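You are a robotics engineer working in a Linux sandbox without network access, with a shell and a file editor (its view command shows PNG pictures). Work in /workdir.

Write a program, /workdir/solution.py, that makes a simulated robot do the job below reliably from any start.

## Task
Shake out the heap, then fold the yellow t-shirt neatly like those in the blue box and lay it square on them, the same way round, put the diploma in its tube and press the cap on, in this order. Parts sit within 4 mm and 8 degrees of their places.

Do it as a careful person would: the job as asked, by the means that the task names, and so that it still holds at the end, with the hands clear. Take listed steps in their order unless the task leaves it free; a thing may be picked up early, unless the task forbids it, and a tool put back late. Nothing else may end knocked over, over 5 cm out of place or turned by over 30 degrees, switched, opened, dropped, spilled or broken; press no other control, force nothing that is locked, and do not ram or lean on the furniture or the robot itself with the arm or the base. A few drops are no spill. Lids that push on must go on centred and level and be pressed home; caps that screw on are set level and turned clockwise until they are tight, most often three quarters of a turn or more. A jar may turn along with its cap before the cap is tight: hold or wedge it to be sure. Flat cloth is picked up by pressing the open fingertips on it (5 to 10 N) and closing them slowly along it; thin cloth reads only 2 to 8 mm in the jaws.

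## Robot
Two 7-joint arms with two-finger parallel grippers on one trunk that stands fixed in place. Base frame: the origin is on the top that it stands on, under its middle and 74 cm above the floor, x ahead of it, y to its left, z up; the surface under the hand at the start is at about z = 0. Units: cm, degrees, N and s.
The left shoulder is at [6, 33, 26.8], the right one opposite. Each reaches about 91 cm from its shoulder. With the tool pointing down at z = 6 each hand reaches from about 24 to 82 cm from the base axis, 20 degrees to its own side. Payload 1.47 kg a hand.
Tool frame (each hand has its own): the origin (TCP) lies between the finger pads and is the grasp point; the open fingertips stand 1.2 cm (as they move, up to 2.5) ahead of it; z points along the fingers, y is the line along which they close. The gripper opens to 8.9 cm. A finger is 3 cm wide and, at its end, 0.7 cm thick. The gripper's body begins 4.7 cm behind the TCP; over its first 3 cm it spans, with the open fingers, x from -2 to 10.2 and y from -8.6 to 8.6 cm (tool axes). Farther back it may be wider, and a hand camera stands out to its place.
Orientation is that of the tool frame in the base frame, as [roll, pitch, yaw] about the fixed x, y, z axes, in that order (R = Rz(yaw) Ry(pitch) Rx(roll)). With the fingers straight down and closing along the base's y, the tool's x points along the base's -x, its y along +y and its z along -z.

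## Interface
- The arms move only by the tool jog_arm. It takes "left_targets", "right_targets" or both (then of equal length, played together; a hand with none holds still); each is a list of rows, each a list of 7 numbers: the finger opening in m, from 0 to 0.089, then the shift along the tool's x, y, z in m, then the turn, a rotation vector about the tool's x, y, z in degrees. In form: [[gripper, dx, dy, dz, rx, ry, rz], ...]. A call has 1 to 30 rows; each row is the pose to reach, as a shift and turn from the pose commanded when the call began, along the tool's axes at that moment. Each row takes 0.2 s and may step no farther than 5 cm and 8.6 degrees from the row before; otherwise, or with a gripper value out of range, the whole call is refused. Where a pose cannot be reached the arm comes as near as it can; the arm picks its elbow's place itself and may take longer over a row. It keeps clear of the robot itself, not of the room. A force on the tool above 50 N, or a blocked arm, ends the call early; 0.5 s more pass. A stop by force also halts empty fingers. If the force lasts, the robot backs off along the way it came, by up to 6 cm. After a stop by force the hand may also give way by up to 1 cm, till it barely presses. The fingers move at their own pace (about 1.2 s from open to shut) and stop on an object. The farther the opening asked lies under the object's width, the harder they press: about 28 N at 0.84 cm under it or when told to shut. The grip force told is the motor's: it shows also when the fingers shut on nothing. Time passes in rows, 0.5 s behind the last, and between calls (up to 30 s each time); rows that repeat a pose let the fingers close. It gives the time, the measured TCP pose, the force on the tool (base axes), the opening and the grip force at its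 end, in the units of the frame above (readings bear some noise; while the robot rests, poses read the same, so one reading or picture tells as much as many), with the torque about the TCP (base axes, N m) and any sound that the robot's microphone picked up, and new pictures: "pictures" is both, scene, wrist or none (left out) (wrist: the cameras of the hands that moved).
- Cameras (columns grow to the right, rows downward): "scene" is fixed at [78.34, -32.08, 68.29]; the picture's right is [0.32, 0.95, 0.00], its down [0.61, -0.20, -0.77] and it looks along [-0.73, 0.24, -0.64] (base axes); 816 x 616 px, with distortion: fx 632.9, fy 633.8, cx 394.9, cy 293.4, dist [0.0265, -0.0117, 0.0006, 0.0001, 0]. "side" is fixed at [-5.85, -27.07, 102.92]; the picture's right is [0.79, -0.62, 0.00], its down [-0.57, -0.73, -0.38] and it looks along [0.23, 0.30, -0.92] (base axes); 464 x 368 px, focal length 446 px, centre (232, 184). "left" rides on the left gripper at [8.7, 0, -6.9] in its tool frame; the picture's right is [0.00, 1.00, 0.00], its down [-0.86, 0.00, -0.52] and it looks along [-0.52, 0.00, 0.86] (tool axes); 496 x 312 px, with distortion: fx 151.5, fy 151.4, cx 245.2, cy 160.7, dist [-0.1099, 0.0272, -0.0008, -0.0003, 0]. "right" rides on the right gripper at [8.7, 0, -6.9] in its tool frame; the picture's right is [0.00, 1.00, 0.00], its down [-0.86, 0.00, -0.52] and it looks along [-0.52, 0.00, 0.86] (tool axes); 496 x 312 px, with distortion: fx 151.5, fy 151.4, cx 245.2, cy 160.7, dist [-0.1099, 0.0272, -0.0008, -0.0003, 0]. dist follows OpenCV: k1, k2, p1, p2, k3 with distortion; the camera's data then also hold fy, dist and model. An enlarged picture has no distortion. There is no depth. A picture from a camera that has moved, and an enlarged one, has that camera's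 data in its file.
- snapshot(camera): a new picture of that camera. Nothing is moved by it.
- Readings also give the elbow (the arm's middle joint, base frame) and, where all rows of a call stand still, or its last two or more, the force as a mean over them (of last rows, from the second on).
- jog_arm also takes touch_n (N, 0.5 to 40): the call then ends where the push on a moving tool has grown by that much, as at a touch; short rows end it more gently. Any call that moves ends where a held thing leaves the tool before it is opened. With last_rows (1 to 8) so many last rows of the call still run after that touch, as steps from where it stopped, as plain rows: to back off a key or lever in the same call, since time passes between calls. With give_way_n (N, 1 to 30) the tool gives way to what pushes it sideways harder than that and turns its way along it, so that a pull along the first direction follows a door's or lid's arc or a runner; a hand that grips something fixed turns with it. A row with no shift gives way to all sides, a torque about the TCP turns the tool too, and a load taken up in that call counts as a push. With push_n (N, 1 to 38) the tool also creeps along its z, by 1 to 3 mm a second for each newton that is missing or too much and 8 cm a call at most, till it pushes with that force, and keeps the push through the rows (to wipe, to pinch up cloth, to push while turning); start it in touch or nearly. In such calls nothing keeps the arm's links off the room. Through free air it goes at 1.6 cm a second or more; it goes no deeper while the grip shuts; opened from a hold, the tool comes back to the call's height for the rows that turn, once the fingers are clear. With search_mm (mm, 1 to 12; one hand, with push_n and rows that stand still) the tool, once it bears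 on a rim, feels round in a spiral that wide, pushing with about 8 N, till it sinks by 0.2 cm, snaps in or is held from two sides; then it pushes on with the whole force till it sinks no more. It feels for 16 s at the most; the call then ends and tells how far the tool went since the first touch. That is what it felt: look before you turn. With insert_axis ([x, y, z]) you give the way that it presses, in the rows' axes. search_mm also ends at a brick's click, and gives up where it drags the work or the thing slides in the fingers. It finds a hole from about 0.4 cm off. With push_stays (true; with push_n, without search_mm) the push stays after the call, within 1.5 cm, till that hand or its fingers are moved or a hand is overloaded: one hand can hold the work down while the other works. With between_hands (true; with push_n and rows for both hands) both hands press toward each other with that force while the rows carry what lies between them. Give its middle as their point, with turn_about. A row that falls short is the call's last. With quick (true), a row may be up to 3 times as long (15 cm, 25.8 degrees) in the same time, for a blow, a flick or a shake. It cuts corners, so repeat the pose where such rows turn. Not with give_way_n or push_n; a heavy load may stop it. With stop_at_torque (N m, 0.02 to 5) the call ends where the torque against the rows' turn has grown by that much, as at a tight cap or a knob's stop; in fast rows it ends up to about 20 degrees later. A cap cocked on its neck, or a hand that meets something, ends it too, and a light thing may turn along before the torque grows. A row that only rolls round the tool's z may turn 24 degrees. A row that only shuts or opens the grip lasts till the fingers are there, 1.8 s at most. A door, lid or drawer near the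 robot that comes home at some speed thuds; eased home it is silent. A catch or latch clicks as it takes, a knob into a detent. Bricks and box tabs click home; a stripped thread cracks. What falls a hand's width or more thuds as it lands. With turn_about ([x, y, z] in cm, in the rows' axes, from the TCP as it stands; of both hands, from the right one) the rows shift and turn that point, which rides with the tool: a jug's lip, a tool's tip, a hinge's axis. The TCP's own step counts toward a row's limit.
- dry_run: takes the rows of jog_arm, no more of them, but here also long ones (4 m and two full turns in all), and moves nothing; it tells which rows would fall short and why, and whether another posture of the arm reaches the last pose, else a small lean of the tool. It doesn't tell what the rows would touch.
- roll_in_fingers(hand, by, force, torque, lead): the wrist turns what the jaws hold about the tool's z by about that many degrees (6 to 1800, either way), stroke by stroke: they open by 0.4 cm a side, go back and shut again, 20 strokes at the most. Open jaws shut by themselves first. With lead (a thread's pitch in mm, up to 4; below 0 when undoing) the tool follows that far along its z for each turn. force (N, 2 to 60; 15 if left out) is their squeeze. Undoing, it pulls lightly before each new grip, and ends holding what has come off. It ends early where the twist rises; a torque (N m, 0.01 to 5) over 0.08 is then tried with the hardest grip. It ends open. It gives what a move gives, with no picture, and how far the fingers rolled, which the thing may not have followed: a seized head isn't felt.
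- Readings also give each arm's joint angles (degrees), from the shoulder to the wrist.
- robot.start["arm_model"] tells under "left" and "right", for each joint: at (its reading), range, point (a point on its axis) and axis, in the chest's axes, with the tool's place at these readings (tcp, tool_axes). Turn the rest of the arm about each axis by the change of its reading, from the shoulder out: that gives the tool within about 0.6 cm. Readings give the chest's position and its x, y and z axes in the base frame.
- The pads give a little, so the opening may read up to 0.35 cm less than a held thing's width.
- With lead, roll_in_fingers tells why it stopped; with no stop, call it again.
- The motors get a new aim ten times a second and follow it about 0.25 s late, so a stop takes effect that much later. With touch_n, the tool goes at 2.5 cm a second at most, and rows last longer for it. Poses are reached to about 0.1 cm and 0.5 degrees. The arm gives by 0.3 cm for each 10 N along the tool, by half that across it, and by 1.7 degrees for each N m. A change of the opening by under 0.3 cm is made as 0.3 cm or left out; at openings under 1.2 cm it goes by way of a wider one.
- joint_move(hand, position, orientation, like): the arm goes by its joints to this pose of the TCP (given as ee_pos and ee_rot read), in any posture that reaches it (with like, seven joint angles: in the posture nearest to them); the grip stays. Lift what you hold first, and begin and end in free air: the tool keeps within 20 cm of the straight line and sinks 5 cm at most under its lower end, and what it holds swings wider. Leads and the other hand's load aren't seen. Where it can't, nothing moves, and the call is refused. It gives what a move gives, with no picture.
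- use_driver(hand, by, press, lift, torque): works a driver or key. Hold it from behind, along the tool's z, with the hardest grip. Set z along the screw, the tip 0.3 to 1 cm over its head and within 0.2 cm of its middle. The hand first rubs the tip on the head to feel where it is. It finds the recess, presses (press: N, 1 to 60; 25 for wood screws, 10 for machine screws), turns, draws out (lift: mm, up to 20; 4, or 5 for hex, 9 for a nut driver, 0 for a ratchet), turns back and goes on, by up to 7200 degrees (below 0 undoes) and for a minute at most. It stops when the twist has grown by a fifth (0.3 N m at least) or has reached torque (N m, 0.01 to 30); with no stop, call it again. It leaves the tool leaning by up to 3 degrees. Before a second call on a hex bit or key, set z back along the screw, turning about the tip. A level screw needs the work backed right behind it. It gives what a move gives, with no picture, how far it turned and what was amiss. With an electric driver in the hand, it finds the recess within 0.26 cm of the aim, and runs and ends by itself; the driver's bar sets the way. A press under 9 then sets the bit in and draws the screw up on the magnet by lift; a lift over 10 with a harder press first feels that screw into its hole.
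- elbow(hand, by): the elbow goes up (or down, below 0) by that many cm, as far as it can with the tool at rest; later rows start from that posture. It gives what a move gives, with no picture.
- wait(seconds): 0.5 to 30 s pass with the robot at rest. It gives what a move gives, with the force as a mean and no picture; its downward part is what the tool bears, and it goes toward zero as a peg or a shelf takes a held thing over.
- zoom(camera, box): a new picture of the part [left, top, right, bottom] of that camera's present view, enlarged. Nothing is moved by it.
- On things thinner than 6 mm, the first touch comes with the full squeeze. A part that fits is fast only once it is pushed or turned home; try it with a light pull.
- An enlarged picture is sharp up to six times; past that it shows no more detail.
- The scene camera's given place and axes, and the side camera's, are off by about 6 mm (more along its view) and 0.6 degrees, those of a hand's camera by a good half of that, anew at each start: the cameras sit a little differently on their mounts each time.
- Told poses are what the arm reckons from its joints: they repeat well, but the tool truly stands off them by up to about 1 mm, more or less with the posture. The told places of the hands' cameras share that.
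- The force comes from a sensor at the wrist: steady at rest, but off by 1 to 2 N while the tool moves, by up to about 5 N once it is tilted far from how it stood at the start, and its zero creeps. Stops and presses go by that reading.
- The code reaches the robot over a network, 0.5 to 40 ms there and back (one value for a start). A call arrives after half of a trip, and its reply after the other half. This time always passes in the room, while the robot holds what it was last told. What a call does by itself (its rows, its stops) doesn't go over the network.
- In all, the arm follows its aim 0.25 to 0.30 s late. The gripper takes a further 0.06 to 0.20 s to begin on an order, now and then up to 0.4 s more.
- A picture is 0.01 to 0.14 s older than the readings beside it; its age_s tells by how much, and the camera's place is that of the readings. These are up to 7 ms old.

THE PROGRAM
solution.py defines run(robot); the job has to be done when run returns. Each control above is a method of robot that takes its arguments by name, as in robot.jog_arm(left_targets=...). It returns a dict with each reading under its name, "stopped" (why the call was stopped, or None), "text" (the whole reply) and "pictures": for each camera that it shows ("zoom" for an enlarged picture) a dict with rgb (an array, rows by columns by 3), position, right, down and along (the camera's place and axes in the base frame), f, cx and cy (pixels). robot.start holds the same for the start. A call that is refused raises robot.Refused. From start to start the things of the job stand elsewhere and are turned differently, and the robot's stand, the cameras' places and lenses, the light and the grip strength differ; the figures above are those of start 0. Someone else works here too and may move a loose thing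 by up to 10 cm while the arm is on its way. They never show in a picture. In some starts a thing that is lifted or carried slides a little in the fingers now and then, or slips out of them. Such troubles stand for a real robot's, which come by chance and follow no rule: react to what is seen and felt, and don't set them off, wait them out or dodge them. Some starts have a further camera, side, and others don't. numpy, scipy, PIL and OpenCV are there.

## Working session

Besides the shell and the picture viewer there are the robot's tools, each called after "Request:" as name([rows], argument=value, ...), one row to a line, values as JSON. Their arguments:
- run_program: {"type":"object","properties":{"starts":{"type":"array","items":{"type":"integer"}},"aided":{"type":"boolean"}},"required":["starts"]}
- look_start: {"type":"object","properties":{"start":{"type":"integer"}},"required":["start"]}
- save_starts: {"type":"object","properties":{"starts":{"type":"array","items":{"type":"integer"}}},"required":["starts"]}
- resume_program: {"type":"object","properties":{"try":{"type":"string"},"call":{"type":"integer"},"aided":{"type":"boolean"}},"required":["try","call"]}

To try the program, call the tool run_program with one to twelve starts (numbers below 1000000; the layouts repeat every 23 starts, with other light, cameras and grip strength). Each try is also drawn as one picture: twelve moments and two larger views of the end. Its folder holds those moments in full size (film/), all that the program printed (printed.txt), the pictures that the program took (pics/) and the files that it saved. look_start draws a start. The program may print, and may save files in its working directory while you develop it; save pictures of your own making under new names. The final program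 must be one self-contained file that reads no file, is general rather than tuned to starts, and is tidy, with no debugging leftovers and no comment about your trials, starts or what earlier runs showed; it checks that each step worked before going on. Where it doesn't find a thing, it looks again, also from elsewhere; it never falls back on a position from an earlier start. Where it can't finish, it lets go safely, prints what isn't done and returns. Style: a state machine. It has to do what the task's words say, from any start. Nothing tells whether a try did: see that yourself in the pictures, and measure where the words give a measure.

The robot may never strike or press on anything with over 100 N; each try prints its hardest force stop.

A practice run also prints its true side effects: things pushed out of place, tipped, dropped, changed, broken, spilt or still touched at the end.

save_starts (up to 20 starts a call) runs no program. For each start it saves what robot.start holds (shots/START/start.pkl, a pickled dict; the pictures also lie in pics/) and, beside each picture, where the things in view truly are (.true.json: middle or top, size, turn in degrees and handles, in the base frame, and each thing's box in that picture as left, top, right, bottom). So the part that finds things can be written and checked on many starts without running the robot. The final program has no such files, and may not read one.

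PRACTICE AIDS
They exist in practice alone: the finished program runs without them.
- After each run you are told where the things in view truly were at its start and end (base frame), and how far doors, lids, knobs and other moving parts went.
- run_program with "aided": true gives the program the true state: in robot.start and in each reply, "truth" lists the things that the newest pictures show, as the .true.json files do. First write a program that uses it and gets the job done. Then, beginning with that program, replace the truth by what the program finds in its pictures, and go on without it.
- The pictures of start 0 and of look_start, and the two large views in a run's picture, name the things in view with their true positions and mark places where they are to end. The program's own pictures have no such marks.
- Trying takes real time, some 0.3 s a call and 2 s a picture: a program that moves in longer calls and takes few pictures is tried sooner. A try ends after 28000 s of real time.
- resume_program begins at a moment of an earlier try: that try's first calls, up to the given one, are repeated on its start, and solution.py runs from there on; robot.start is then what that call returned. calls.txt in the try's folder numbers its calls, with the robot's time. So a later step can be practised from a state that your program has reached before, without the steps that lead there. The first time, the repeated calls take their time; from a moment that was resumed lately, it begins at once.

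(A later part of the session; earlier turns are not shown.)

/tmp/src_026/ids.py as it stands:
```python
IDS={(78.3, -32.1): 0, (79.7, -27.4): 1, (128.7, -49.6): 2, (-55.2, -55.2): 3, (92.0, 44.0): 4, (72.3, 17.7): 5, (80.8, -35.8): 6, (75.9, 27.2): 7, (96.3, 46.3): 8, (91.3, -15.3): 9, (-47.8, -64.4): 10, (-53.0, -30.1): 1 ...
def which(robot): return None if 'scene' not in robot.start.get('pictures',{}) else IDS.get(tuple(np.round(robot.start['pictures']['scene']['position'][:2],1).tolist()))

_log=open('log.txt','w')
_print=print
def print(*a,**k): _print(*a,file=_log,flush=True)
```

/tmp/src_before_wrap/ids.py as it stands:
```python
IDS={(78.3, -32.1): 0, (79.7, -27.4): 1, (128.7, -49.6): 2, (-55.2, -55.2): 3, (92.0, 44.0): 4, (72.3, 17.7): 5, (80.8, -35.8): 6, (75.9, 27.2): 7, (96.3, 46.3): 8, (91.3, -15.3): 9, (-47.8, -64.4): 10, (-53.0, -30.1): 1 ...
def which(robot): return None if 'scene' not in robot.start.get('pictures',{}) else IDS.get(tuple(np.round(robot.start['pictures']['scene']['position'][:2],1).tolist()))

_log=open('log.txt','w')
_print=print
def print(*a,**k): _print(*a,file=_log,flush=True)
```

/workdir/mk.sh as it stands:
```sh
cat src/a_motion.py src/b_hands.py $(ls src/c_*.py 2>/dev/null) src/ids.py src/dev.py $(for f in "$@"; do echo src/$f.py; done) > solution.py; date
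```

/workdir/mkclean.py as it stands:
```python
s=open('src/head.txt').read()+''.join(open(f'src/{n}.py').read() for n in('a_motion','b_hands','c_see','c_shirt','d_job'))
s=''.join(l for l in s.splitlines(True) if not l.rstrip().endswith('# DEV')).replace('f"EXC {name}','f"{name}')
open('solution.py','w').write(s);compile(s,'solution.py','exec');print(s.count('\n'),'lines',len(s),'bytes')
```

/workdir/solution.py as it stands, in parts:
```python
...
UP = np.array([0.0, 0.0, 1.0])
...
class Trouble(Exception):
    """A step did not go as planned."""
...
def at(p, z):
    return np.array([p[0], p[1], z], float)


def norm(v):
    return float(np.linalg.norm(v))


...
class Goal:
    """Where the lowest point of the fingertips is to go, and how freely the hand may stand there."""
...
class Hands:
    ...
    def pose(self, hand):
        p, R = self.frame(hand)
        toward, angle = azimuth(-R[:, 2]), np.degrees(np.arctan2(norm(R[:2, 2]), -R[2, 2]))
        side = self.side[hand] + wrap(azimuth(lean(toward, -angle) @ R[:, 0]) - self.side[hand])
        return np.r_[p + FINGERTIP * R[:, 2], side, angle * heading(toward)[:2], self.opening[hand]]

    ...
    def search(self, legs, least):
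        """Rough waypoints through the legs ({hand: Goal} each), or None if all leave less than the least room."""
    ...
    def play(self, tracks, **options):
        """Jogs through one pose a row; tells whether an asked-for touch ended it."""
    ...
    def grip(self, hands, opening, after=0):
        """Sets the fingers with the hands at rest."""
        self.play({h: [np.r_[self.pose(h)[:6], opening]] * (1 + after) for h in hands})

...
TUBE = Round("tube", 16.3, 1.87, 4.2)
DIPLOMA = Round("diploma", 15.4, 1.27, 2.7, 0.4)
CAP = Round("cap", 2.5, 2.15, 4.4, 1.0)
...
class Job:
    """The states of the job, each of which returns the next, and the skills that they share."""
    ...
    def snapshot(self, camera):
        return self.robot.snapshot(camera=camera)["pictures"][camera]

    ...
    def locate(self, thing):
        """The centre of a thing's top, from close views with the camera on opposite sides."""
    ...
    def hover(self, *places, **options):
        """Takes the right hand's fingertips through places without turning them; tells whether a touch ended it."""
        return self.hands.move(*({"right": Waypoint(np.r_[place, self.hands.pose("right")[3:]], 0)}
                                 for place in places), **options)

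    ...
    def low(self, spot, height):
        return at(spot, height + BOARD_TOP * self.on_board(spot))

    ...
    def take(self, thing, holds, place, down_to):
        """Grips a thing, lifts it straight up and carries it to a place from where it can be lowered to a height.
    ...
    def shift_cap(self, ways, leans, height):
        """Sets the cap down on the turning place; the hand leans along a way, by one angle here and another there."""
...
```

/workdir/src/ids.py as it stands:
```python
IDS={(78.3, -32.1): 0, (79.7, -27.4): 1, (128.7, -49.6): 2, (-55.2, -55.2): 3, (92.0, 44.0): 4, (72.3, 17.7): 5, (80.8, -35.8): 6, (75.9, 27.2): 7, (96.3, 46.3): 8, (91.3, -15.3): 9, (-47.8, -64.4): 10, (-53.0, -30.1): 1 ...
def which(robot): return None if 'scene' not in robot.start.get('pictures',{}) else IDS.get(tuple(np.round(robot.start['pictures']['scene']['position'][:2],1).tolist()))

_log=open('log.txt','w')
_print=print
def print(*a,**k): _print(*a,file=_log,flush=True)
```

```bash
cd /workdir && for d in 013_start6 014_start2 015_start0 015_start13 015_start6 018_start101 019_start30 019_start32 024_start21; do echo "== $d $(grep -m1 'left the tool' runs/$d/log.txt | sed 's/ Q .*//; s/F\[[^]]*\]//g' | cut -c1-170)"; awk '/left the tool/{p=1} p' runs/$d/log.txt | grep "^STATE\|EXC\|RESULT\|Not done\|snapped\|truth rolled" | cut -c1-60 | sed 's/STATE //' | head -30 | tr '\n' '|'; echo; done; echo; for d in runs/024*; do echo "$d $(awk '/insert_diploma: FORCED/{p=1} p' $d/log.txt | grep "^STATE\|EXC\|truth rolled" | sed 's/STATE //; s/truth rolled diploma//' | cut -c1-60 | awk '/put_cap_on/{print;exit} {print}' | head -12 | tr -s ' '| tr '\n' '|')"; done
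```

```text
== 013_start6 [84.4|464] hold_up l:[32.9,2.5,11.1] [-56,-3,4]  w0.61 r:[24.9,-23.7,11.1] [25,1,4]  w0.00  stopped in row 3 (right hand): the held thing left the tool 
EXC Trouble('stopped in row 3 (right hand): the held thing l|
== 014_start2 [227.7|1391] hover r:[41.0,-18.4,20.0] [-90,0,0]  w1.84 <0 3.3> stopped in row 5 (right hand): the held thing left the tool 
EXC insert_diploma stopped in row 5 (right hand): the held t|
== 015_start0 [250.8|2503] stack r:[-18.6,-7.9,11.7] [208,0,0]  w8.80 <0 2.8> stopped in row 2 (right hand): the held thing left the tool 
EXC stack stopped in row 2 (right hand): the held thing left|insert_diploma|put_cap_on|
== 015_start13 [228.6|2418] stack r:[-23.9,-23.4,11.7] [105,0,0]  w8.55 <0 3.3> stopped in row 2 (right hand): the held thing left the tool 
EXC stack stopped in row 2 (right hand): the held thing left|insert_diploma|put_cap_on|
== 015_start6 [264.6|2613] stack r:[-28.1,-22.1,11.8] [84,0,0]  w8.80 <0 3.2> stopped in row 2 (right hand): the held thing left the tool 
EXC stack stopped in row 2 (right hand): the held thing left|insert_diploma|put_cap_on|
== 018_start101 [86.4|211] feel_height r:[40.6,-10.1,17.7] [-60,0,0]  w1.51  stopped in row 1 (right hand): the held thing left the tool 
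EXC check_cap: stopped in row 1 (right hand): the held thing|check_cap|Not done: the t-shirt is not folded neatly on the pile|
== 019_start30 [39.9|628] shake_out l:[15.7,15.3,39.0] [2,26,-25]  w0.00 r:[17.7,-23.8,38.0] [-35,0,0]  w0.41 <0 2.6> stopped in row 5 (left hand): the held thing left the tool 
EXC shake_out: stopped in row 5 (left hand): the held thing |assess|shake_out|assess|shake_out|assess|shake_out|assess|shake_out|assess|shake_out|assess|spread|assess|shake_out|assess|insert_diploma|put_cap_on|   snapped True False|check_cap|Not done: the t-shirt is not folded neatly on the pile|
== 019_start32 [224.0|2543] insert_diploma r:[41.0,-9.9,22.2] [120,0,0]  w1.89  stopped in row 5 (right hand): the held thing left the tool 
EXC insert_diploma: stopped in row 5 (right hand): the held |insert_diploma|EXC insert_diploma: no clear way for the arms|insert_diploma|EXC insert_diploma: no clear way for the arms|insert_diploma|EXC insert_diploma: no clear way for the arms|insert_diploma|EXC insert_diploma: no clear way for the arms|Not done: the diploma is not in its tube|Not done: the cap is not pressed on|
== 024_start21 [231.8|3122] hold_up l:[35.5,-19.5,7.3] [-179,-16,-1]  w0.40 r:[9.8,-20.6,7.7] [-4,-17,22]  w0.00  stopped in row 3 (right hand): the held thing left the tool 
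EXC spread: stopped in row 3 (right hand): the held thing le|assess|fold_far_side|assess|shake_out|assess|EXC RuntimeError('DEV end') [('_keep', 1708)]|

runs/024_start20 EXC insert_diploma: FORCED drop|check_tube|insert_diploma| [40.9, -16.8, 11.0] 0.0 0|EXC insert_diploma: the diploma cannot be made out|check_tube|insert_diploma|put_cap_on|
runs/024_start21 
runs/024_start22 EXC insert_diploma: FORCED drop|check_tube|insert_diploma| [41.0, -18.4, 8.0] 1.0 0|check_tube|put_cap_on|
runs/024_start23 EXC insert_diploma: FORCED drop|check_tube|insert_diploma| [41.0, -18.4, 8.0] -9.0 0|check_tube|put_cap_on|
runs/024_start25 EXC insert_diploma: FORCED drop|check_tube|insert_diploma| [41.7, -26.6, 4.1] 6.0 98|check_tube|insert_diploma|put_cap_on|
runs/024_start26 EXC insert_diploma: FORCED drop|check_tube|insert_diploma| [23.9, -14.6, 1.3] -158.0 90|check_tube|put_cap_on|
runs/024_start32 EXC insert_diploma: FORCED drop|check_tube|insert_diploma| [49.6, -11.4, 1.7] -81.0 93|EXC insert_diploma: no clear way for the arms|check_tube|insert_diploma|put_cap_on|
runs/024_start33 
runs/024_start35 EXC insert_diploma: FORCED drop|check_tube|insert_diploma| [41.1, -24.7, 4.4] -3.0 97|check_tube|insert_diploma|put_cap_on|
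runs/024_start37 EXC insert_diploma: FORCED drop|check_tube|insert_diploma| [40.6, -14.0, 10.7] -3.0 9|EXC insert_diploma: the diploma cannot be made out|check_tube|insert_diploma|put_cap_on|
runs/024_start38 EXC insert_diploma: FORCED drop|check_tube|insert_diploma| [41.1, -25.9, 4.2] -3.0 97|check_tube|insert_diploma|put_cap_on|
runs/024_start39 EXC insert_diploma: FORCED drop|check_tube|insert_diploma| [41.0, -14.2, 10.7] 1.0 12|EXC insert_diploma: the diploma cannot be made out|check_tube|insert_diploma|put_cap_on|
```

```bash
cd /workdir && cat > src/x_cap.py <<'EOF'
def _truth(s,name):
    for cam in('right','scene'):
        for t in s.robot.snapshot(camera=cam).get('truth',[]):
            if name in t['name']: print('   truth',t['name'],t['centre'],t['yaw'],t['tilt']);return t
def _drop(s,thing,spot,to,share):
    s.take(thing,[(Goal(spot,play=90),{"steady":True})],at(spot,to[2]),to[2])
    p=s.hands.pose('right');n=int(norm(to-p[:3])/2.5)+1
    s.hands.play({'right':[np.r_[p[:3]+(to-p[:3])*max(0,i)/n*share,p[3:6],thing.width+1.5 if i>=n-2 else p[6]] for i in range(0,n+1)]})
    raise Trouble('FORCED drop')
def assess(s): return s.check_tube
_put,_seek,_ins,_ff=Job.put_cap_on,Job.seek_cap,Job.insert_diploma,Job.find_fallen
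def insert_diploma(s):
    n=s.visits['insert_diploma'];k=_K[0]
    if n==1 and k<7: _drop(s,DIPLOMA,s.locate(DIPLOMA)-2.4*UP,s.found[TUBE]+14.9*UP,[.15,.25,.35,.5,.65,.8,.2][k])
    if n>3: raise RuntimeError('DEV end')
    return _ins(s)
def find_fallen(s,thing,finder):
    f=_ff(s,thing,finder);print('   fallen',f and np.round([*f.origin,f.angle],1).tolist());_truth(s,'cap' if thing is CAP else 'rolled');return f
def put_cap_on(s):
    k=_K[0]
    if k<7: _truth(s,'rolled');raise RuntimeError('inserted')
    if s.visits['put_cap_on']>1: return _put(s)
    cap=s.locate(CAP)
    if k<9: _drop(s,CAP,s.low(cap,.4),s.found[TUBE]+3*UP,[.45,.8][k-7])
    x,y,turn=[(35.3,-12.5,1),(46.5,-6,0),(45.5,-14.5,1)][k-9]
    if turn: s.shift_cap([110],[(-50,40)],20);_seek(s)
    s.take(CAP,[(Goal(s.low(s.found[CAP],.3),sides=(3,)),{"sides":(3,),"give":0})],np.array([x,y,21.]),21)
    s.hover(np.array([x,y,9]),pace=2);s.hands.grip(['right'],5.2);s.hover(np.array([x,y,21.]));s.found[CAP]=np.array([41,-26.9,2.5])
    raise Trouble('FORCED upset')
Job.assess,Job.put_cap_on,Job.find_fallen,Job.insert_diploma=assess,put_cap_on,find_fallen,insert_diploma
Job.spy=lambda s:None
_keep0=_keep
def _keep(job,name):
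    _keep0(job,name)
    if job.hands.last['clock']>320 or time.time()-_T0>1200: raise RuntimeError('DEV end')
ORDER[:]=[20,22,25,26,32,33,37,38,39,40,41,42]
EOF
sh mk.sh d_job dev2 x_cap; python -c "import ast;ast.parse(open('solution.py').read())"; python - <<'EOF'
import re;s=open('/workdir/src/ids.py').read();print(len(s),s[-300:]);print([k for k in (38,39,40,41,42) if re.search(r'\b%d: '%k,s)])
EOF
```

```text
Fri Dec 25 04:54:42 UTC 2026
1017 7, (81.1, -29.4): 38, (94.1, 56.4): 39}
def which(robot): return None if 'scene' not in robot.start.get('pictures',{}) else IDS.get(tuple(np.round(robot.start['pictures']['scene']['position'][:2],1).tolist()))

_log=open('log.txt','w')
_print=print
def print(*a,**k): _print(*a,file=_log,flush=True)

[]
```

```bash
cd /workdir && sed -i 's/38,39,40,41,42\]/38,39,28,29,31]/' src/x_cap.py && grep -o ": \(28\|29\|31\|38\|39\)[,}]" src/ids.py | tr '\n' ' '; sh mk.sh d_job dev2 x_cap
```

```text
: 28, : 29, : 31, : 38, : 39} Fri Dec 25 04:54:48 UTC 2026
```

Request:
run_program(starts=[20,22,25,26,32,33,37,38,39,28,29,31], aided=true)

```text
start 20: the program ran to its end; ended at 117 s after 92 calls; force stops 0; side effects: none; picture: runs/028_start20/film.png
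truly, at the start (base frame, cm): yellow t-shirt middle [17.2, -12.8, 3.2], its own corners (two of the hem, then the upper outer ends) [[25.1, -12.4, 0.2], [17.9, -13.3, 0.1], [12.2, -3.0, 0.1], [22.7, -20.5, 0.1]], the middle of its top edge [8.8, -10.6, 0.5], 20% lying open; rolled diploma middle [41.0, -18.4, 8.0], turned 0.0 degrees; gold tube cap middle [41.0, -26.9, 1.6], turned 0.0 degrees; blue diploma tube middle [41.0, -9.9, 8.5], turned 0.0 degrees; diploma board middle [41.0, -17.9, 2.3], turned 0.0 degrees
truly, at the end (base frame, cm): yellow t-shirt middle [17.2, -12.8, 3.2], its own corners (two of the hem, then the upper outer ends) [[25.1, -12.4, 0.2], [17.9, -13.3, 0.1], [12.2, -3.0, 0.1], [22.7, -20.5, 0.1]], the middle of its top edge [8.8, -10.6, 0.5], 20% lying open; rolled diploma middle [34.1, -21.0, 3.3], turned -85.0 degrees; gold tube cap middle [41.0, -26.9, 1.6], turned 0.0 degrees; blue diploma tube middle [41.0, -9.9, 8.5], turned 0.0 degrees; diploma board middle [41.0, -17.9, 2.3], turned 0.0 degrees; tea towel middle [34.2, 29.2, 2.6], its own corners [[36.4, 26.7, 0.2], [31.9, 42.9, 0.0], [39.6, 35.1, 1.2], [39.0, 15.2, 0.1]], 17% lying open
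RuntimeError('DEV end')

start 22: the program ran to its end; ended at 101 s after 69 calls; force stops 0; side effects: none; picture: runs/028_start22/film.png
truly, at the start (base frame, cm): yellow t-shirt middle [17.2, -12.8, 3.2], its own corners (two of the hem, then the upper outer ends) [[25.1, -12.4, 0.2], [17.9, -13.3, 0.1], [12.2, -3.0, 0.1], [22.7, -20.5, 0.1]], the middle of its top edge [8.8, -10.6, 0.5], 20% lying open; rolled diploma middle [41.0, -18.4, 8.0], turned 0.0 degrees; gold tube cap middle [41.0, -26.9, 1.6], turned 0.0 degrees; blue diploma tube middle [41.0, -9.9, 8.5], turned 0.0 degrees; diploma board middle [41.0, -17.9, 2.3], turned 0.0 degrees
truly, at the end (base frame, cm): yellow t-shirt middle [17.2, -12.8, 3.2], its own corners (two of the hem, then the upper outer ends) [[25.1, -12.4, 0.1], [17.9, -13.3, 0.1], [12.2, -3.0, 0.1], [22.7, -20.5, 0.1]], the middle of its top edge [8.8, -10.6, 0.5], 20% lying open; rolled diploma middle [41.1, -9.7, 8.4], turned 144.0 degrees; gold tube cap middle [41.0, -26.9, 1.6], turned 0.0 degrees; blue diploma tube middle [41.0, -9.9, 8.5], turned 0.0 degrees; diploma board middle [41.0, -17.9, 2.3], turned 0.0 degrees; tea towel middle [34.2, 29.2, 2.6], its own corners [[36.4, 26.7, 0.2], [31.9, 42.9, 0.0], [39.6, 35.1, 1.2], [39.0, 15.2, 0.1]], 17% lying open
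RuntimeError('inserted')

start 25: the program ran to its end; ended at 147 s after 113 calls; force stops 0; side effects: none; picture: runs/028_start25/film.png
truly, at the start (base frame, cm): yellow t-shirt middle [17.2, -12.8, 3.2], its own corners (two of the hem, then the upper outer ends) [[25.1, -12.4, 0.2], [17.9, -13.3, 0.1], [12.2, -3.0, 0.1], [22.7, -20.5, 0.1]], the middle of its top edge [8.8, -10.6, 0.5], 20% lying open; rolled diploma middle [41.0, -18.4, 8.0], turned 0.0 degrees; gold tube cap middle [41.0, -26.9, 1.6], turned 0.0 degrees; blue diploma tube middle [41.0, -9.9, 8.5], turned 0.0 degrees; diploma board middle [41.0, -17.9, 2.3], turned 0.0 degrees
truly, at the end (base frame, cm): yellow t-shirt middle [17.2, -12.8, 3.2], its own corners (two of the hem, then the upper outer ends) [[25.1, -12.4, 0.2], [17.9, -13.3, 0.1], [12.2, -3.0, 0.1], [22.7, -20.5, 0.1]], the middle of its top edge [8.8, -10.6, 0.5], 20% lying open; rolled diploma middle [40.7, 2.2, 1.6], turned -1.0 degrees; gold tube cap middle [41.0, -26.9, 1.6], turned 0.0 degrees; blue diploma tube middle [41.0, -9.9, 8.5], turned 0.0 degrees; diploma board middle [41.0, -17.9, 2.3], turned 0.0 degrees; tea towel middle [34.2, 29.2, 2.6], its own corners [[36.4, 26.7, 0.2], [31.9, 42.9, 0.0], [39.6, 35.1, 1.2], [39.0, 15.2, 0.1]], 17% lying open
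RuntimeError('DEV end')

start 26: the program ran to its end; ended at 102 s after 72 calls; force stops 0; side effects: none; picture: runs/028_start26/film.png
truly, at the start (base frame, cm): yellow t-shirt middle [17.2, -12.8, 3.2], its own corners (two of the hem, then the upper outer ends) [[25.1, -12.4, 0.2], [17.9, -13.3, 0.1], [12.2, -3.0, 0.1], [22.7, -20.5, 0.1]], the middle of its top edge [8.8, -10.6, 0.5], 20% lying open; rolled diploma middle [41.0, -18.4, 8.0], turned 0.0 degrees; gold tube cap middle [41.0, -26.9, 1.6], turned 0.0 degrees; blue diploma tube middle [41.0, -9.9, 8.5], turned 0.0 degrees; diploma board middle [41.0, -17.9, 2.3], turned 0.0 degrees
truly, at the end (base frame, cm): yellow t-shirt middle [17.2, -12.8, 3.2], its own corners (two of the hem, then the upper outer ends) [[25.1, -12.4, 0.2], [17.9, -13.3, 0.1], [12.2, -3.0, 0.1], [22.7, -20.5, 0.1]], the middle of its top edge [8.8, -10.6, 0.5], 20% lying open; rolled diploma middle [41.1, -9.9, 8.4], turned 72.0 degrees; gold tube cap middle [41.0, -26.9, 1.6], turned 0.0 degrees; blue diploma tube middle [41.0, -9.9, 8.5], turned 0.0 degrees; diploma board middle [41.0, -17.9, 2.3], turned 0.0 degrees; tea towel middle [34.2, 29.2, 2.6], its own corners [[36.4, 26.7, 0.2], [31.9, 42.9, 0.0], [39.6, 35.1, 1.2], [39.0, 15.2, 0.1]], 17% lying open
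RuntimeError('inserted')

start 32: the program ran to its end; ended at 150 s after 120 calls; force stops 0; side effects: none; picture: runs/028_start32/film.png
truly, at the start (base frame, cm): yellow t-shirt middle [17.2, -12.8, 3.2], its own corners (two of the hem, then the upper outer ends) [[25.1, -12.4, 0.2], [17.9, -13.3, 0.1], [12.2, -3.0, 0.1], [22.7, -20.5, 0.1]], the middle of its top edge [8.8, -10.6, 0.5], 20% lying open; rolled diploma middle [41.0, -18.4, 8.0], turned 0.0 degrees; gold tube cap middle [41.0, -26.9, 1.6], turned 0.0 degrees; blue diploma tube middle [41.0, -9.9, 8.5], turned 0.0 degrees; diploma board middle [41.0, -17.9, 2.3], turned 0.0 degrees
truly, at the end (base frame, cm): yellow t-shirt middle [17.2, -12.8, 3.2], its own corners (two of the hem, then the upper outer ends) [[25.1, -12.4, 0.2], [17.9, -13.3, 0.1], [12.2, -3.0, 0.1], [22.7, -20.5, 0.1]], the middle of its top edge [8.8, -10.6, 0.5], 20% lying open; rolled diploma middle [40.9, -14.6, 8.0], turned 0.0 degrees; gold tube cap middle [41.0, -26.9, 1.6], turned 0.0 degrees; blue diploma tube middle [41.0, -9.9, 8.5], turned 0.0 degrees; diploma board middle [41.0, -17.9, 2.3], turned 0.0 degrees; tea towel middle [34.2, 29.2, 2.6], its own corners [[36.4, 26.7, 0.2], [31.9, 42.9, 0.0], [39.6, 35.1, 1.2], [39.0, 15.2, 0.1]], 17% lying open
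RuntimeError('DEV end')

start 33: the program ran to its end; ended at 150 s after 122 calls; force stops 0; side effects: none; picture: runs/028_start33/film.png
truly, at the start (base frame, cm): yellow t-shirt middle [17.8, -11.0, 3.2], its own corners (two of the hem, then the upper outer ends) [[9.9, -11.5, 0.2], [17.1, -10.6, 0.1], [22.7, -20.8, 0.1], [12.3, -3.3, 0.1]], the middle of its top edge [26.2, -13.2, 0.5], 20% lying open; rolled diploma middle [41.0, -18.4, 8.0], turned 0.0 degrees; gold tube cap middle [41.0, -26.9, 1.6], turned 0.0 degrees; blue diploma tube middle [41.0, -9.9, 8.5], turned 0.0 degrees; diploma board middle [41.0, -17.9, 2.3], turned 0.0 degrees
truly, at the end (base frame, cm): yellow t-shirt middle [17.8, -11.0, 3.2], its own corners (two of the hem, then the upper outer ends) [[9.9, -11.5, 0.2], [17.1, -10.6, 0.1], [22.7, -20.8, 0.1], [12.3, -3.3, 0.1]], the middle of its top edge [26.2, -13.2, 0.5], 20% lying open; rolled diploma middle [41.1, -14.7, 8.0], turned -1.0 degrees; gold tube cap middle [41.0, -26.9, 1.6], turned 0.0 degrees; blue diploma tube middle [41.0, -9.9, 8.5], turned 0.0 degrees; diploma board middle [41.0, -17.9, 2.3], turned 0.0 degrees; tea towel middle [34.2, 29.2, 2.6], its own corners [[36.4, 26.7, 0.2], [31.9, 42.9, 0.0], [39.6, 35.1, 1.2], [39.0, 15.2, 0.1]], 17% lying open
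RuntimeError('DEV end')

start 37: the program ran to its end; ended at 96 s after 68 calls; force stops 0; side effects: none; picture: runs/028_start37/film.png
truly, at the start (base frame, cm): yellow t-shirt middle [17.2, -12.8, 3.2], its own corners (two of the hem, then the upper outer ends) [[25.1, -12.4, 0.2], [17.9, -13.3, 0.1], [12.2, -3.0, 0.1], [22.7, -20.5, 0.1]], the middle of its top edge [8.8, -10.6, 0.5], 20% lying open; rolled diploma middle [41.0, -18.4, 8.0], turned 0.0 degrees; gold tube cap middle [41.0, -26.9, 1.6], turned 0.0 degrees; blue diploma tube middle [41.0, -9.9, 8.5], turned 0.0 degrees; diploma board middle [41.0, -17.9, 2.3], turned 0.0 degrees; tea towel middle [34.2, 29.2, 2.6], its own corners [[36.4, 26.7, 0.2], [31.9, 42.9, 0.0], [39.6, 35.1, 1.2], [39.0, 15.2, 0.1]], 17% lying open
truly, at the end (base frame, cm): yellow t-shirt middle [17.2, -12.8, 3.2], its own corners (two of the hem, then the upper outer ends) [[25.1, -12.4, 0.2], [17.9, -13.3, 0.1], [12.2, -3.0, 0.1], [22.7, -20.5, 0.1]], the middle of its top edge [8.8, -10.6, 0.5], 20% lying open; rolled diploma middle [40.7, -9.7, 8.4], turned 178.0 degrees; gold tube cap middle [41.0, -26.9, 1.6], turned 0.0 degrees; blue diploma tube middle [40.9, -9.9, 8.5], turned 0.0 degrees; diploma board middle [41.0, -17.9, 2.3], turned 0.0 degrees; tea towel middle [34.2, 29.2, 2.6], its own corners [[36.4, 26.7, 0.2], [31.9, 42.9, 0.0], [39.6, 35.1, 1.2], [39.0, 15.2, 0.1]], 17% lying open
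RuntimeError('inserted')

start 38: the program ran to its end; ended at 289 s after 227 calls; force stops 0; side effects: none; picture: runs/028_start38/film.png
truly, at the start (base frame, cm): yellow t-shirt middle [17.8, -11.0, 3.2], its own corners (two of the hem, then the upper outer ends) [[9.9, -11.5, 0.2], [17.1, -10.6, 0.1], [22.7, -20.8, 0.1], [12.3, -3.3, 0.1]], the middle of its top edge [26.2, -13.2, 0.5], 20% lying open; rolled diploma middle [41.0, -18.4, 8.0], turned 0.0 degrees; gold tube cap middle [41.0, -26.9, 1.6], turned 0.0 degrees; blue diploma tube middle [41.0, -9.9, 8.5], turned 0.0 degrees; diploma board middle [41.0, -17.9, 2.3], turned 0.0 degrees
truly, at the end (base frame, cm): yellow t-shirt middle [18.0, -12.4, 2.4], its own corners (two of the hem, then the upper outer ends) [[9.8, -11.5, 0.1], [17.2, -12.1, 0.1], [22.0, -22.8, 0.1], [13.0, -3.1, 0.1]], the middle of its top edge [26.3, -16.3, 0.5], 22% lying open; rolled diploma middle [41.0, -10.0, 8.4], turned 1.0 degrees; gold tube cap middle [41.1, -9.9, 16.1], turned -70.0 degrees; blue diploma tube middle [41.1, -9.9, 8.5], turned 2.0 degrees; tea towel middle [34.2, 29.2, 2.6], its own corners [[36.4, 26.7, 0.2], [31.9, 42.9, 0.0], [39.6, 35.1, 1.2], [39.0, 15.2, 0.1]], 17% lying open; diploma board middle [41.0, -17.9, 2.3], turned 0.0 degrees

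start 39: the program ran to its end; ended at 171 s after 139 calls; force stops 0; side effects: none; picture: runs/028_start39/film.png
truly, at the start (base frame, cm): yellow t-shirt middle [17.2, -12.8, 3.2], its own corners (two of the hem, then the upper outer ends) [[25.1, -12.4, 0.2], [17.9, -13.3, 0.1], [12.2, -3.0, 0.1], [22.7, -20.5, 0.1]], the middle of its top edge [8.8, -10.6, 0.5], 20% lying open; rolled diploma middle [41.0, -18.4, 8.0], turned 0.0 degrees; gold tube cap middle [41.0, -26.9, 1.6], turned 0.0 degrees; blue diploma tube middle [41.0, -9.9, 8.5], turned 0.0 degrees; diploma board middle [41.0, -17.9, 2.3], turned 0.0 degrees; tea towel middle [34.2, 29.2, 2.6], its own corners [[36.4, 26.7, 0.2], [31.9, 42.9, 0.0], [39.6, 35.1, 1.2], [39.0, 15.2, 0.1]], 17% lying open
truly, at the end (base frame, cm): yellow t-shirt middle [17.2, -12.8, 3.2], its own corners (two of the hem, then the upper outer ends) [[25.1, -12.4, 0.2], [17.9, -13.3, 0.1], [12.2, -3.0, 0.1], [22.7, -20.5, 0.1]], the middle of its top edge [8.8, -10.6, 0.5], 20% lying open; rolled diploma middle [40.9, -9.9, 8.4], turned 0.0 degrees; gold tube cap middle [39.4, -13.8, 2.8], turned -31.0 degrees; blue diploma tube middle [41.0, -9.9, 8.5], turned 0.0 degrees; tea towel middle [34.2, 29.2, 2.6], its own corners [[36.4, 26.7, 0.2], [31.9, 42.9, 0.0], [39.6, 35.1, 1.2], [39.0, 15.2, 0.1]], 17% lying open; diploma board middle [41.0, -17.9, 2.3], turned 0.0 degrees

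start 28: the program ran to its end; ended at 151 s after 111 calls; force stops 0; side effects: none; picture: runs/028_start28/film.png
truly, at the start (base frame, cm): yellow t-shirt middle [17.8, -11.0, 3.2], its own corners (two of the hem, then the upper outer ends) [[9.9, -11.5, 0.2], [17.1, -10.6, 0.1], [22.7, -20.8, 0.1], [12.3, -3.3, 0.1]], the middle of its top edge [26.2, -13.2, 0.5], 20% lying open; rolled diploma middle [41.0, -18.4, 8.0], turned 0.0 degrees; gold tube cap middle [41.0, -26.9, 1.6], turned 0.0 degrees; blue diploma tube middle [41.0, -9.9, 8.5], turned 0.0 degrees; diploma board middle [41.0, -17.9, 2.3], turned 0.0 degrees
truly, at the end (base frame, cm): yellow t-shirt middle [17.8, -11.0, 3.2], its own corners (two of the hem, then the upper outer ends) [[9.9, -11.5, 0.2], [17.1, -10.6, 0.1], [22.7, -20.8, 0.1], [12.3, -3.3, 0.1]], the middle of its top edge [26.2, -13.2, 0.5], 20% lying open; rolled diploma middle [40.9, -9.9, 8.4], turned -1.0 degrees; gold tube cap middle [41.0, -9.9, 16.1], turned -7.0 degrees; blue diploma tube middle [41.0, -9.9, 8.5], turned -1.0 degrees; tea towel middle [34.2, 29.2, 2.6], its own corners [[36.4, 26.7, 0.2], [31.9, 42.9, 0.0], [39.6, 35.1, 1.2], [39.0, 15.2, 0.1]], 17% lying open; diploma board middle [41.0, -17.9, 2.3], turned 0.0 degrees

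start 29: the program ran to its end; ended at 165 s after 114 calls; force stops 0; side effects: none; picture: runs/028_start29/film.png
truly, at the start (base frame, cm): yellow t-shirt middle [17.2, -12.8, 3.2], its own corners (two of the hem, then the upper outer ends) [[25.1, -12.4, 0.2], [17.9, -13.3, 0.1], [12.2, -3.0, 0.1], [22.7, -20.5, 0.1]], the middle of its top edge [8.8, -10.6, 0.5], 20% lying open; rolled diploma middle [41.0, -18.4, 8.0], turned 0.0 degrees; gold tube cap middle [41.0, -26.9, 1.6], turned 0.0 degrees; blue diploma tube middle [41.0, -9.9, 8.5], turned 0.0 degrees; diploma board middle [41.0, -17.9, 2.3], turned 0.0 degrees
truly, at the end (base frame, cm): yellow t-shirt middle [17.2, -12.8, 3.2], its own corners (two of the hem, then the upper outer ends) [[25.1, -12.4, 0.2], [17.9, -13.3, 0.1], [12.2, -3.0, 0.1], [22.7, -20.5, 0.1]], the middle of its top edge [8.8, -10.6, 0.5], 20% lying open; rolled diploma middle [40.9, -9.9, 8.4], turned -3.0 degrees; gold tube cap middle [41.0, -9.9, 16.1], turned -5.0 degrees; blue diploma tube middle [41.0, -9.9, 8.5], turned -2.0 degrees; tea towel middle [34.2, 29.2, 2.6], its own corners [[36.4, 26.7, 0.2], [31.9, 42.9, 0.0], [39.6, 35.1, 1.2], [39.0, 15.2, 0.1]], 17% lying open; diploma board middle [41.0, -17.9, 2.3], turned 0.0 degrees

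start 31: the program ran to its end; ended at 238 s after 177 calls; force stops 0; side effects: none; picture: runs/028_start31/film.png
truly, at the start (base frame, cm): yellow t-shirt middle [17.2, -12.8, 3.2], its own corners (two of the hem, then the upper outer ends) [[25.1, -12.4, 0.2], [17.9, -13.3, 0.1], [12.2, -3.0, 0.1], [22.7, -20.5, 0.1]], the middle of its top edge [8.8, -10.6, 0.5], 20% lying open; rolled diploma middle [41.0, -18.4, 8.0], turned 0.0 degrees; gold tube cap middle [41.0, -26.9, 1.6], turned 0.0 degrees; blue diploma tube middle [41.0, -9.9, 8.5], turned 0.0 degrees; diploma board middle [41.0, -17.9, 2.3], turned 0.0 degrees
truly, at the end (base frame, cm): yellow t-shirt middle [17.2, -12.8, 3.2], its own corners (two of the hem, then the upper outer ends) [[25.1, -12.4, 0.2], [17.9, -13.3, 0.1], [12.2, -3.0, 0.1], [22.7, -20.5, 0.1]], the middle of its top edge [8.8, -10.6, 0.5], 20% lying open; rolled diploma middle [41.1, -9.9, 8.4], turned 3.0 degrees; gold tube cap middle [41.1, -9.9, 16.1], turned -92.0 degrees; blue diploma tube middle [41.1, -9.9, 8.5], turned 4.0 degrees; tea towel middle [34.2, 29.2, 2.6], its own corners [[36.4, 26.7, 0.2], [31.9, 42.9, 0.0], [39.6, 35.1, 1.2], [39.0, 15.2, 0.1]], 17% lying open; diploma board middle [41.0, -17.9, 2.3], turned 0.0 degrees
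```

```bash
cd /workdir && for s in 20 25 32 33 38 39; do echo "== $s"; grep -i "EXC\|truth\|fallen\|state\|not done" runs/028_start$s/log.txt | cut -c1-220 | tail -14; done
```

```text
== 20
EXC insert_diploma: FORCED drop
STATE check_tube
STATE insert_diploma
   fallen [33.9, -20.9, 1.5, 22.0]
   truth rolled diploma [34.1, -21.0, 3.3] -85.0 107
EXC insert_diploma: no clear way for the arms
STATE check_tube
STATE insert_diploma
   fallen [33.9, -20.9, 1.5, 21.0]
   truth rolled diploma [34.1, -21.0, 3.3] -85.0 107
EXC insert_diploma: no clear way for the arms
STATE check_tube
STATE insert_diploma
EXC RuntimeError('DEV end') [('insert_diploma', 1774)]
== 25
STATE insert_diploma
EXC insert_diploma: FORCED drop
STATE check_tube
STATE insert_diploma
   fallen [41.5, -27.8, 1.5, 96.0]
   truth rolled diploma [41.7, -28.4, 3.8] 7.0 90
STATE check_tube
STATE insert_diploma
   fallen [40.6, 2.7, 1.5, 90.0]
   truth rolled diploma [40.7, 2.2, 1.6] -1.0 92
EXC insert_diploma: no clear way for the arms
STATE check_tube
STATE insert_diploma
EXC RuntimeError('DEV end') [('insert_diploma', 1774)]
== 32
EXC insert_diploma: FORCED drop
STATE check_tube
STATE insert_diploma
   fallen None
   truth rolled diploma [40.9, -14.6, 8.0] 0.0 0
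EXC insert_diploma: no clear way for the arms
STATE check_tube
STATE insert_diploma
   fallen None
   truth rolled diploma [40.9, -14.6, 8.0] 0.0 0
EXC insert_diploma: no clear way for the arms
STATE check_tube
STATE insert_diploma
EXC RuntimeError('DEV end') [('insert_diploma', 1774)]
== 33
EXC insert_diploma: FORCED drop
STATE check_tube
STATE insert_diploma
   fallen None
   truth rolled diploma [41.1, -14.7, 8.0] -1.0 0
EXC insert_diploma: no clear way for the arms
STATE check_tube
STATE insert_diploma
   fallen None
   truth rolled diploma [41.1, -14.7, 8.0] -1.0 0
EXC insert_diploma: no clear way for the arms
STATE check_tube
STATE insert_diploma
EXC RuntimeError('DEV end') [('insert_diploma', 1774)]
== 38
STATE check_tube
STATE put_cap_on
STATE turn_cap
STATE seek_cap
   fallen [29.8, 2.2, 4.4, 180.0]
   truth gold tube cap [30.0, 2.2, 2.2] -87.0 90
STATE turn_cap
STATE seek_cap
   fallen [31.1, 2.7, 2.5, 180.0]
   truth gold tube cap [31.2, 2.7, 1.0] -72.0 0
STATE check_tube
STATE put_cap_on
STATE check_cap
Not done: the t-shirt is not folded neatly on the pile
== 39
   fallen [39.5, -14.1, 4.4, 59.0]
   truth gold tube cap [39.4, -13.8, 2.8] -31.0 90
STATE fetch_cap
EXC fetch_cap: no clear way for the arms
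STATE seek_cap
   fallen [39.5, -14.1, 4.4, 59.9]
   truth gold tube cap [39.4, -13.8, 2.8] -31.0 90
STATE fetch_cap
EXC fetch_cap: no clear way for the arms
STATE seek_cap
   fallen [39.5, -14.1, 4.4, 60.6]
   truth gold tube cap [39.4, -13.8, 2.8] -31.0 90
Not done: the t-shirt is not folded neatly on the pile
Not done: the cap is not pressed on
```

```bash
cd /workdir && python mkclean.py && wc -l solution.py && awk 'length>120' solution.py && grep -n "^def \|^class \|    def " solution.py
```

```text
1665 lines 87818 bytes
1665 solution.py
29:class Trouble(Exception):
35:def heading(degrees):
40:def azimuth(v):
44:def wrap(degrees):
48:def at(p, z):
52:def norm(v):
56:def turn(axis, degrees):
60:def lean(toward, degrees):
65:def upright(camera_side):
70:def frames(poses):
77:def other(hand):
82:class Frame:
88:    def up(self):
92:    def across(self):
95:    def __call__(self, across, up, z=0.0):
98:    def local(self, points):
101:    def turned(self, degrees):
130:def jacobian(tcp, points, axes):
134:class Arm:
137:    def __init__(self, start, hand):
150:    def forward(self, q):
166:    def follow(self, q, p, R, rounds=2):
178:    def plain(self, p, R):
188:    def elbow_up(self, q):
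200:    def sweep(self, q, first, last, steps, things):
211:    def spare(self, q):
217:    def balls(self, q, opening):
226:def gaps(a, ra, b, rb):
232:def clearance(balls, things):
246:class Goal:
261:    def poses(self, turns, opening):
273:class Waypoint:
280:class Branch:
296:def pair(middle, direction, half, **freedom):
301:def row_count(changes, shift, angle):
307:def crowding(room):
311:class Hands:
314:    def __init__(self, robot):
323:    def width(self, hand):
326:    def joints(self, hand):
329:    def frame(self, hand):
333:    def pose(self, hand):
339:    def tip(self, hand):
342:    def choices(self, hand, branch, goal):
359:    def extend(self, hand, branches, goal, steps):
384:    def search(self, legs, least):
410:    def rehearse(self, legs, way, changes):
439:    def ease(self, legs, way):
459:    def plan(self, routes):
473:    def revise(self, legs, way):
480:    def ways_out(self, leg, inward):
497:    def routes_to(self, leg, count=10):
514:    def circling(tips, leg, turn_early):
527:    def total(state):
530:    def move(self, *legs, pace=4.5, **options):
539:    def follow(self, legs, pace, **options):
556:    def go(self, *legs, **options):
559:    def play(self, tracks, **options):
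581:    def grip(self, hands, opening, after=0):
585:    def rest(self):
588:    def holding(self):
591:    def put_back(self, down_to=0.0):
599:    def open_up(self):
605:    def limber_up(self, left_place):
612:    def settle(self, left_place):
618:    def repose(self, hand, pose):
634:def project(picture, points):
645:def table_colour(picture):
652:class Chart:
655:    def __init__(self, picture, white, middle, reach, scale=5):
673:    def place(self, index):
677:    def index(self, points):
680:    def sample(self, field, points):
684:    def raised(self, points, z):
688:    def area(self, mask):
691:    def morph(self, mask, operation, size):
695:    def blobs(self, mask, least):
701:    def outside(self, mask):
706:    def outline(self, mask):
710:    def cloth(self):
715:    def rims(self, radius):
735:    def near(self, point, radius):
742:class Round:
758:def find_round(chart, thing):
775:def shows_hollow(chart):
781:def find_loose_cap(chart):
791:def find_lying_diploma(chart):
817:class Grip:
829:class Garment:
832:    def __init__(self, chart, mask):
840:    def reach(self, frame, across):
845:    def sides(self, frame, up):
849:    def collar(self, angle):
861:    def spine(self, angle):
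876:    def box(self, angle):
888:    def bulge(self, frame, size):
895:    def end(self, toward):
903:    def hem(self, expected):
912:    def hem_print_up(self, toward):
919:    def end_grips(self, toward, inset):
925:    def chest_grips(self, angle):
931:    def tips(self):
939:    def far_grips(self, let_go_at):
949:def ink(chart, cloth, least):
955:def caption_width(chart, cloth, across):
965:def hanging_chart(picture, left, right):
974:def shows_front(chart):
1008:class Job:
1011:    def __init__(self, robot):
1027:    def snapshot(self, camera):
1030:    def enlarge(self, middle, reach):
1039:    def look(self, camera, reach, sides, tilt=22, z=0.0):
1041:        def routes(side):
1052:    def see_shirt(self):
1062:    def see_pile(self, near, z):
1073:    def find_round_things(self, near, things):
1086:    def find_fallen(self, thing, finder):
1088:        def seen_from(place, reach):
1098:    def locate(self, thing):
1118:    def mind_things(self, *ignored):
1126:    def choose_site(self, low_things):
1142:    def hanging_front(self):
1149:    def on_board(self, point):
1152:    def clear_spot(self, grip):
1161:    def check_hold(self):
1165:    def dangles(self):
1169:    def pinch(self, choices, legs_after, thickness, deeper=np.zeros(3)):
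1171:        def routes(grips):
1200:    def hold_up(self, pairs, height, longest, *pinching, later=lambda away: []):
1206:        def lift(grips):
1225:    def shake(self, strokes):
1231:    def slide_off(leg, outward, stroke, opening=2.5):
1237:    def lay(self, way, pace):
1245:    def hover(self, *places, **options):
1250:    def check_grip(self, thing):
1254:    def low(self, spot, height):
1257:    def turning_place(self):
1261:    def tipping_holds(self, ends):
1269:    def take(self, thing, holds, place, down_to):
1273:        def routes(grip, stance):
1292:    def shift_cap(self, ways, leans, height):
1305:    def press(self, force, **options):
1310:    def cap_height(self):
1321:    def survey(self):
1339:    def assess(self):
1359:    def shake_out(self):
1382:    def draw_out(self):
1396:    def spread(self):
1404:        def legs(away, half=13.5):
1418:    def fold_far_side(self):
1421:    def fold_near_side(self):
1424:    def fold_side(self, side, opposite):
1446:    def measure_pile(self):
1453:    def stack(self):
1491:    def check_stack(self):
1503:    def pat_in(self):
1516:    def check_tube(self):
1526:    def insert_diploma(self):
1552:    def put_cap_on(self):
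1566:    def press_cap(self):
1574:    def check_cap(self):
1582:    def seek_cap(self):
1594:    def fetch_cap(self):
1599:    def turn_cap(self):
1604:    def let_go(self):
1644:def run(robot):
```

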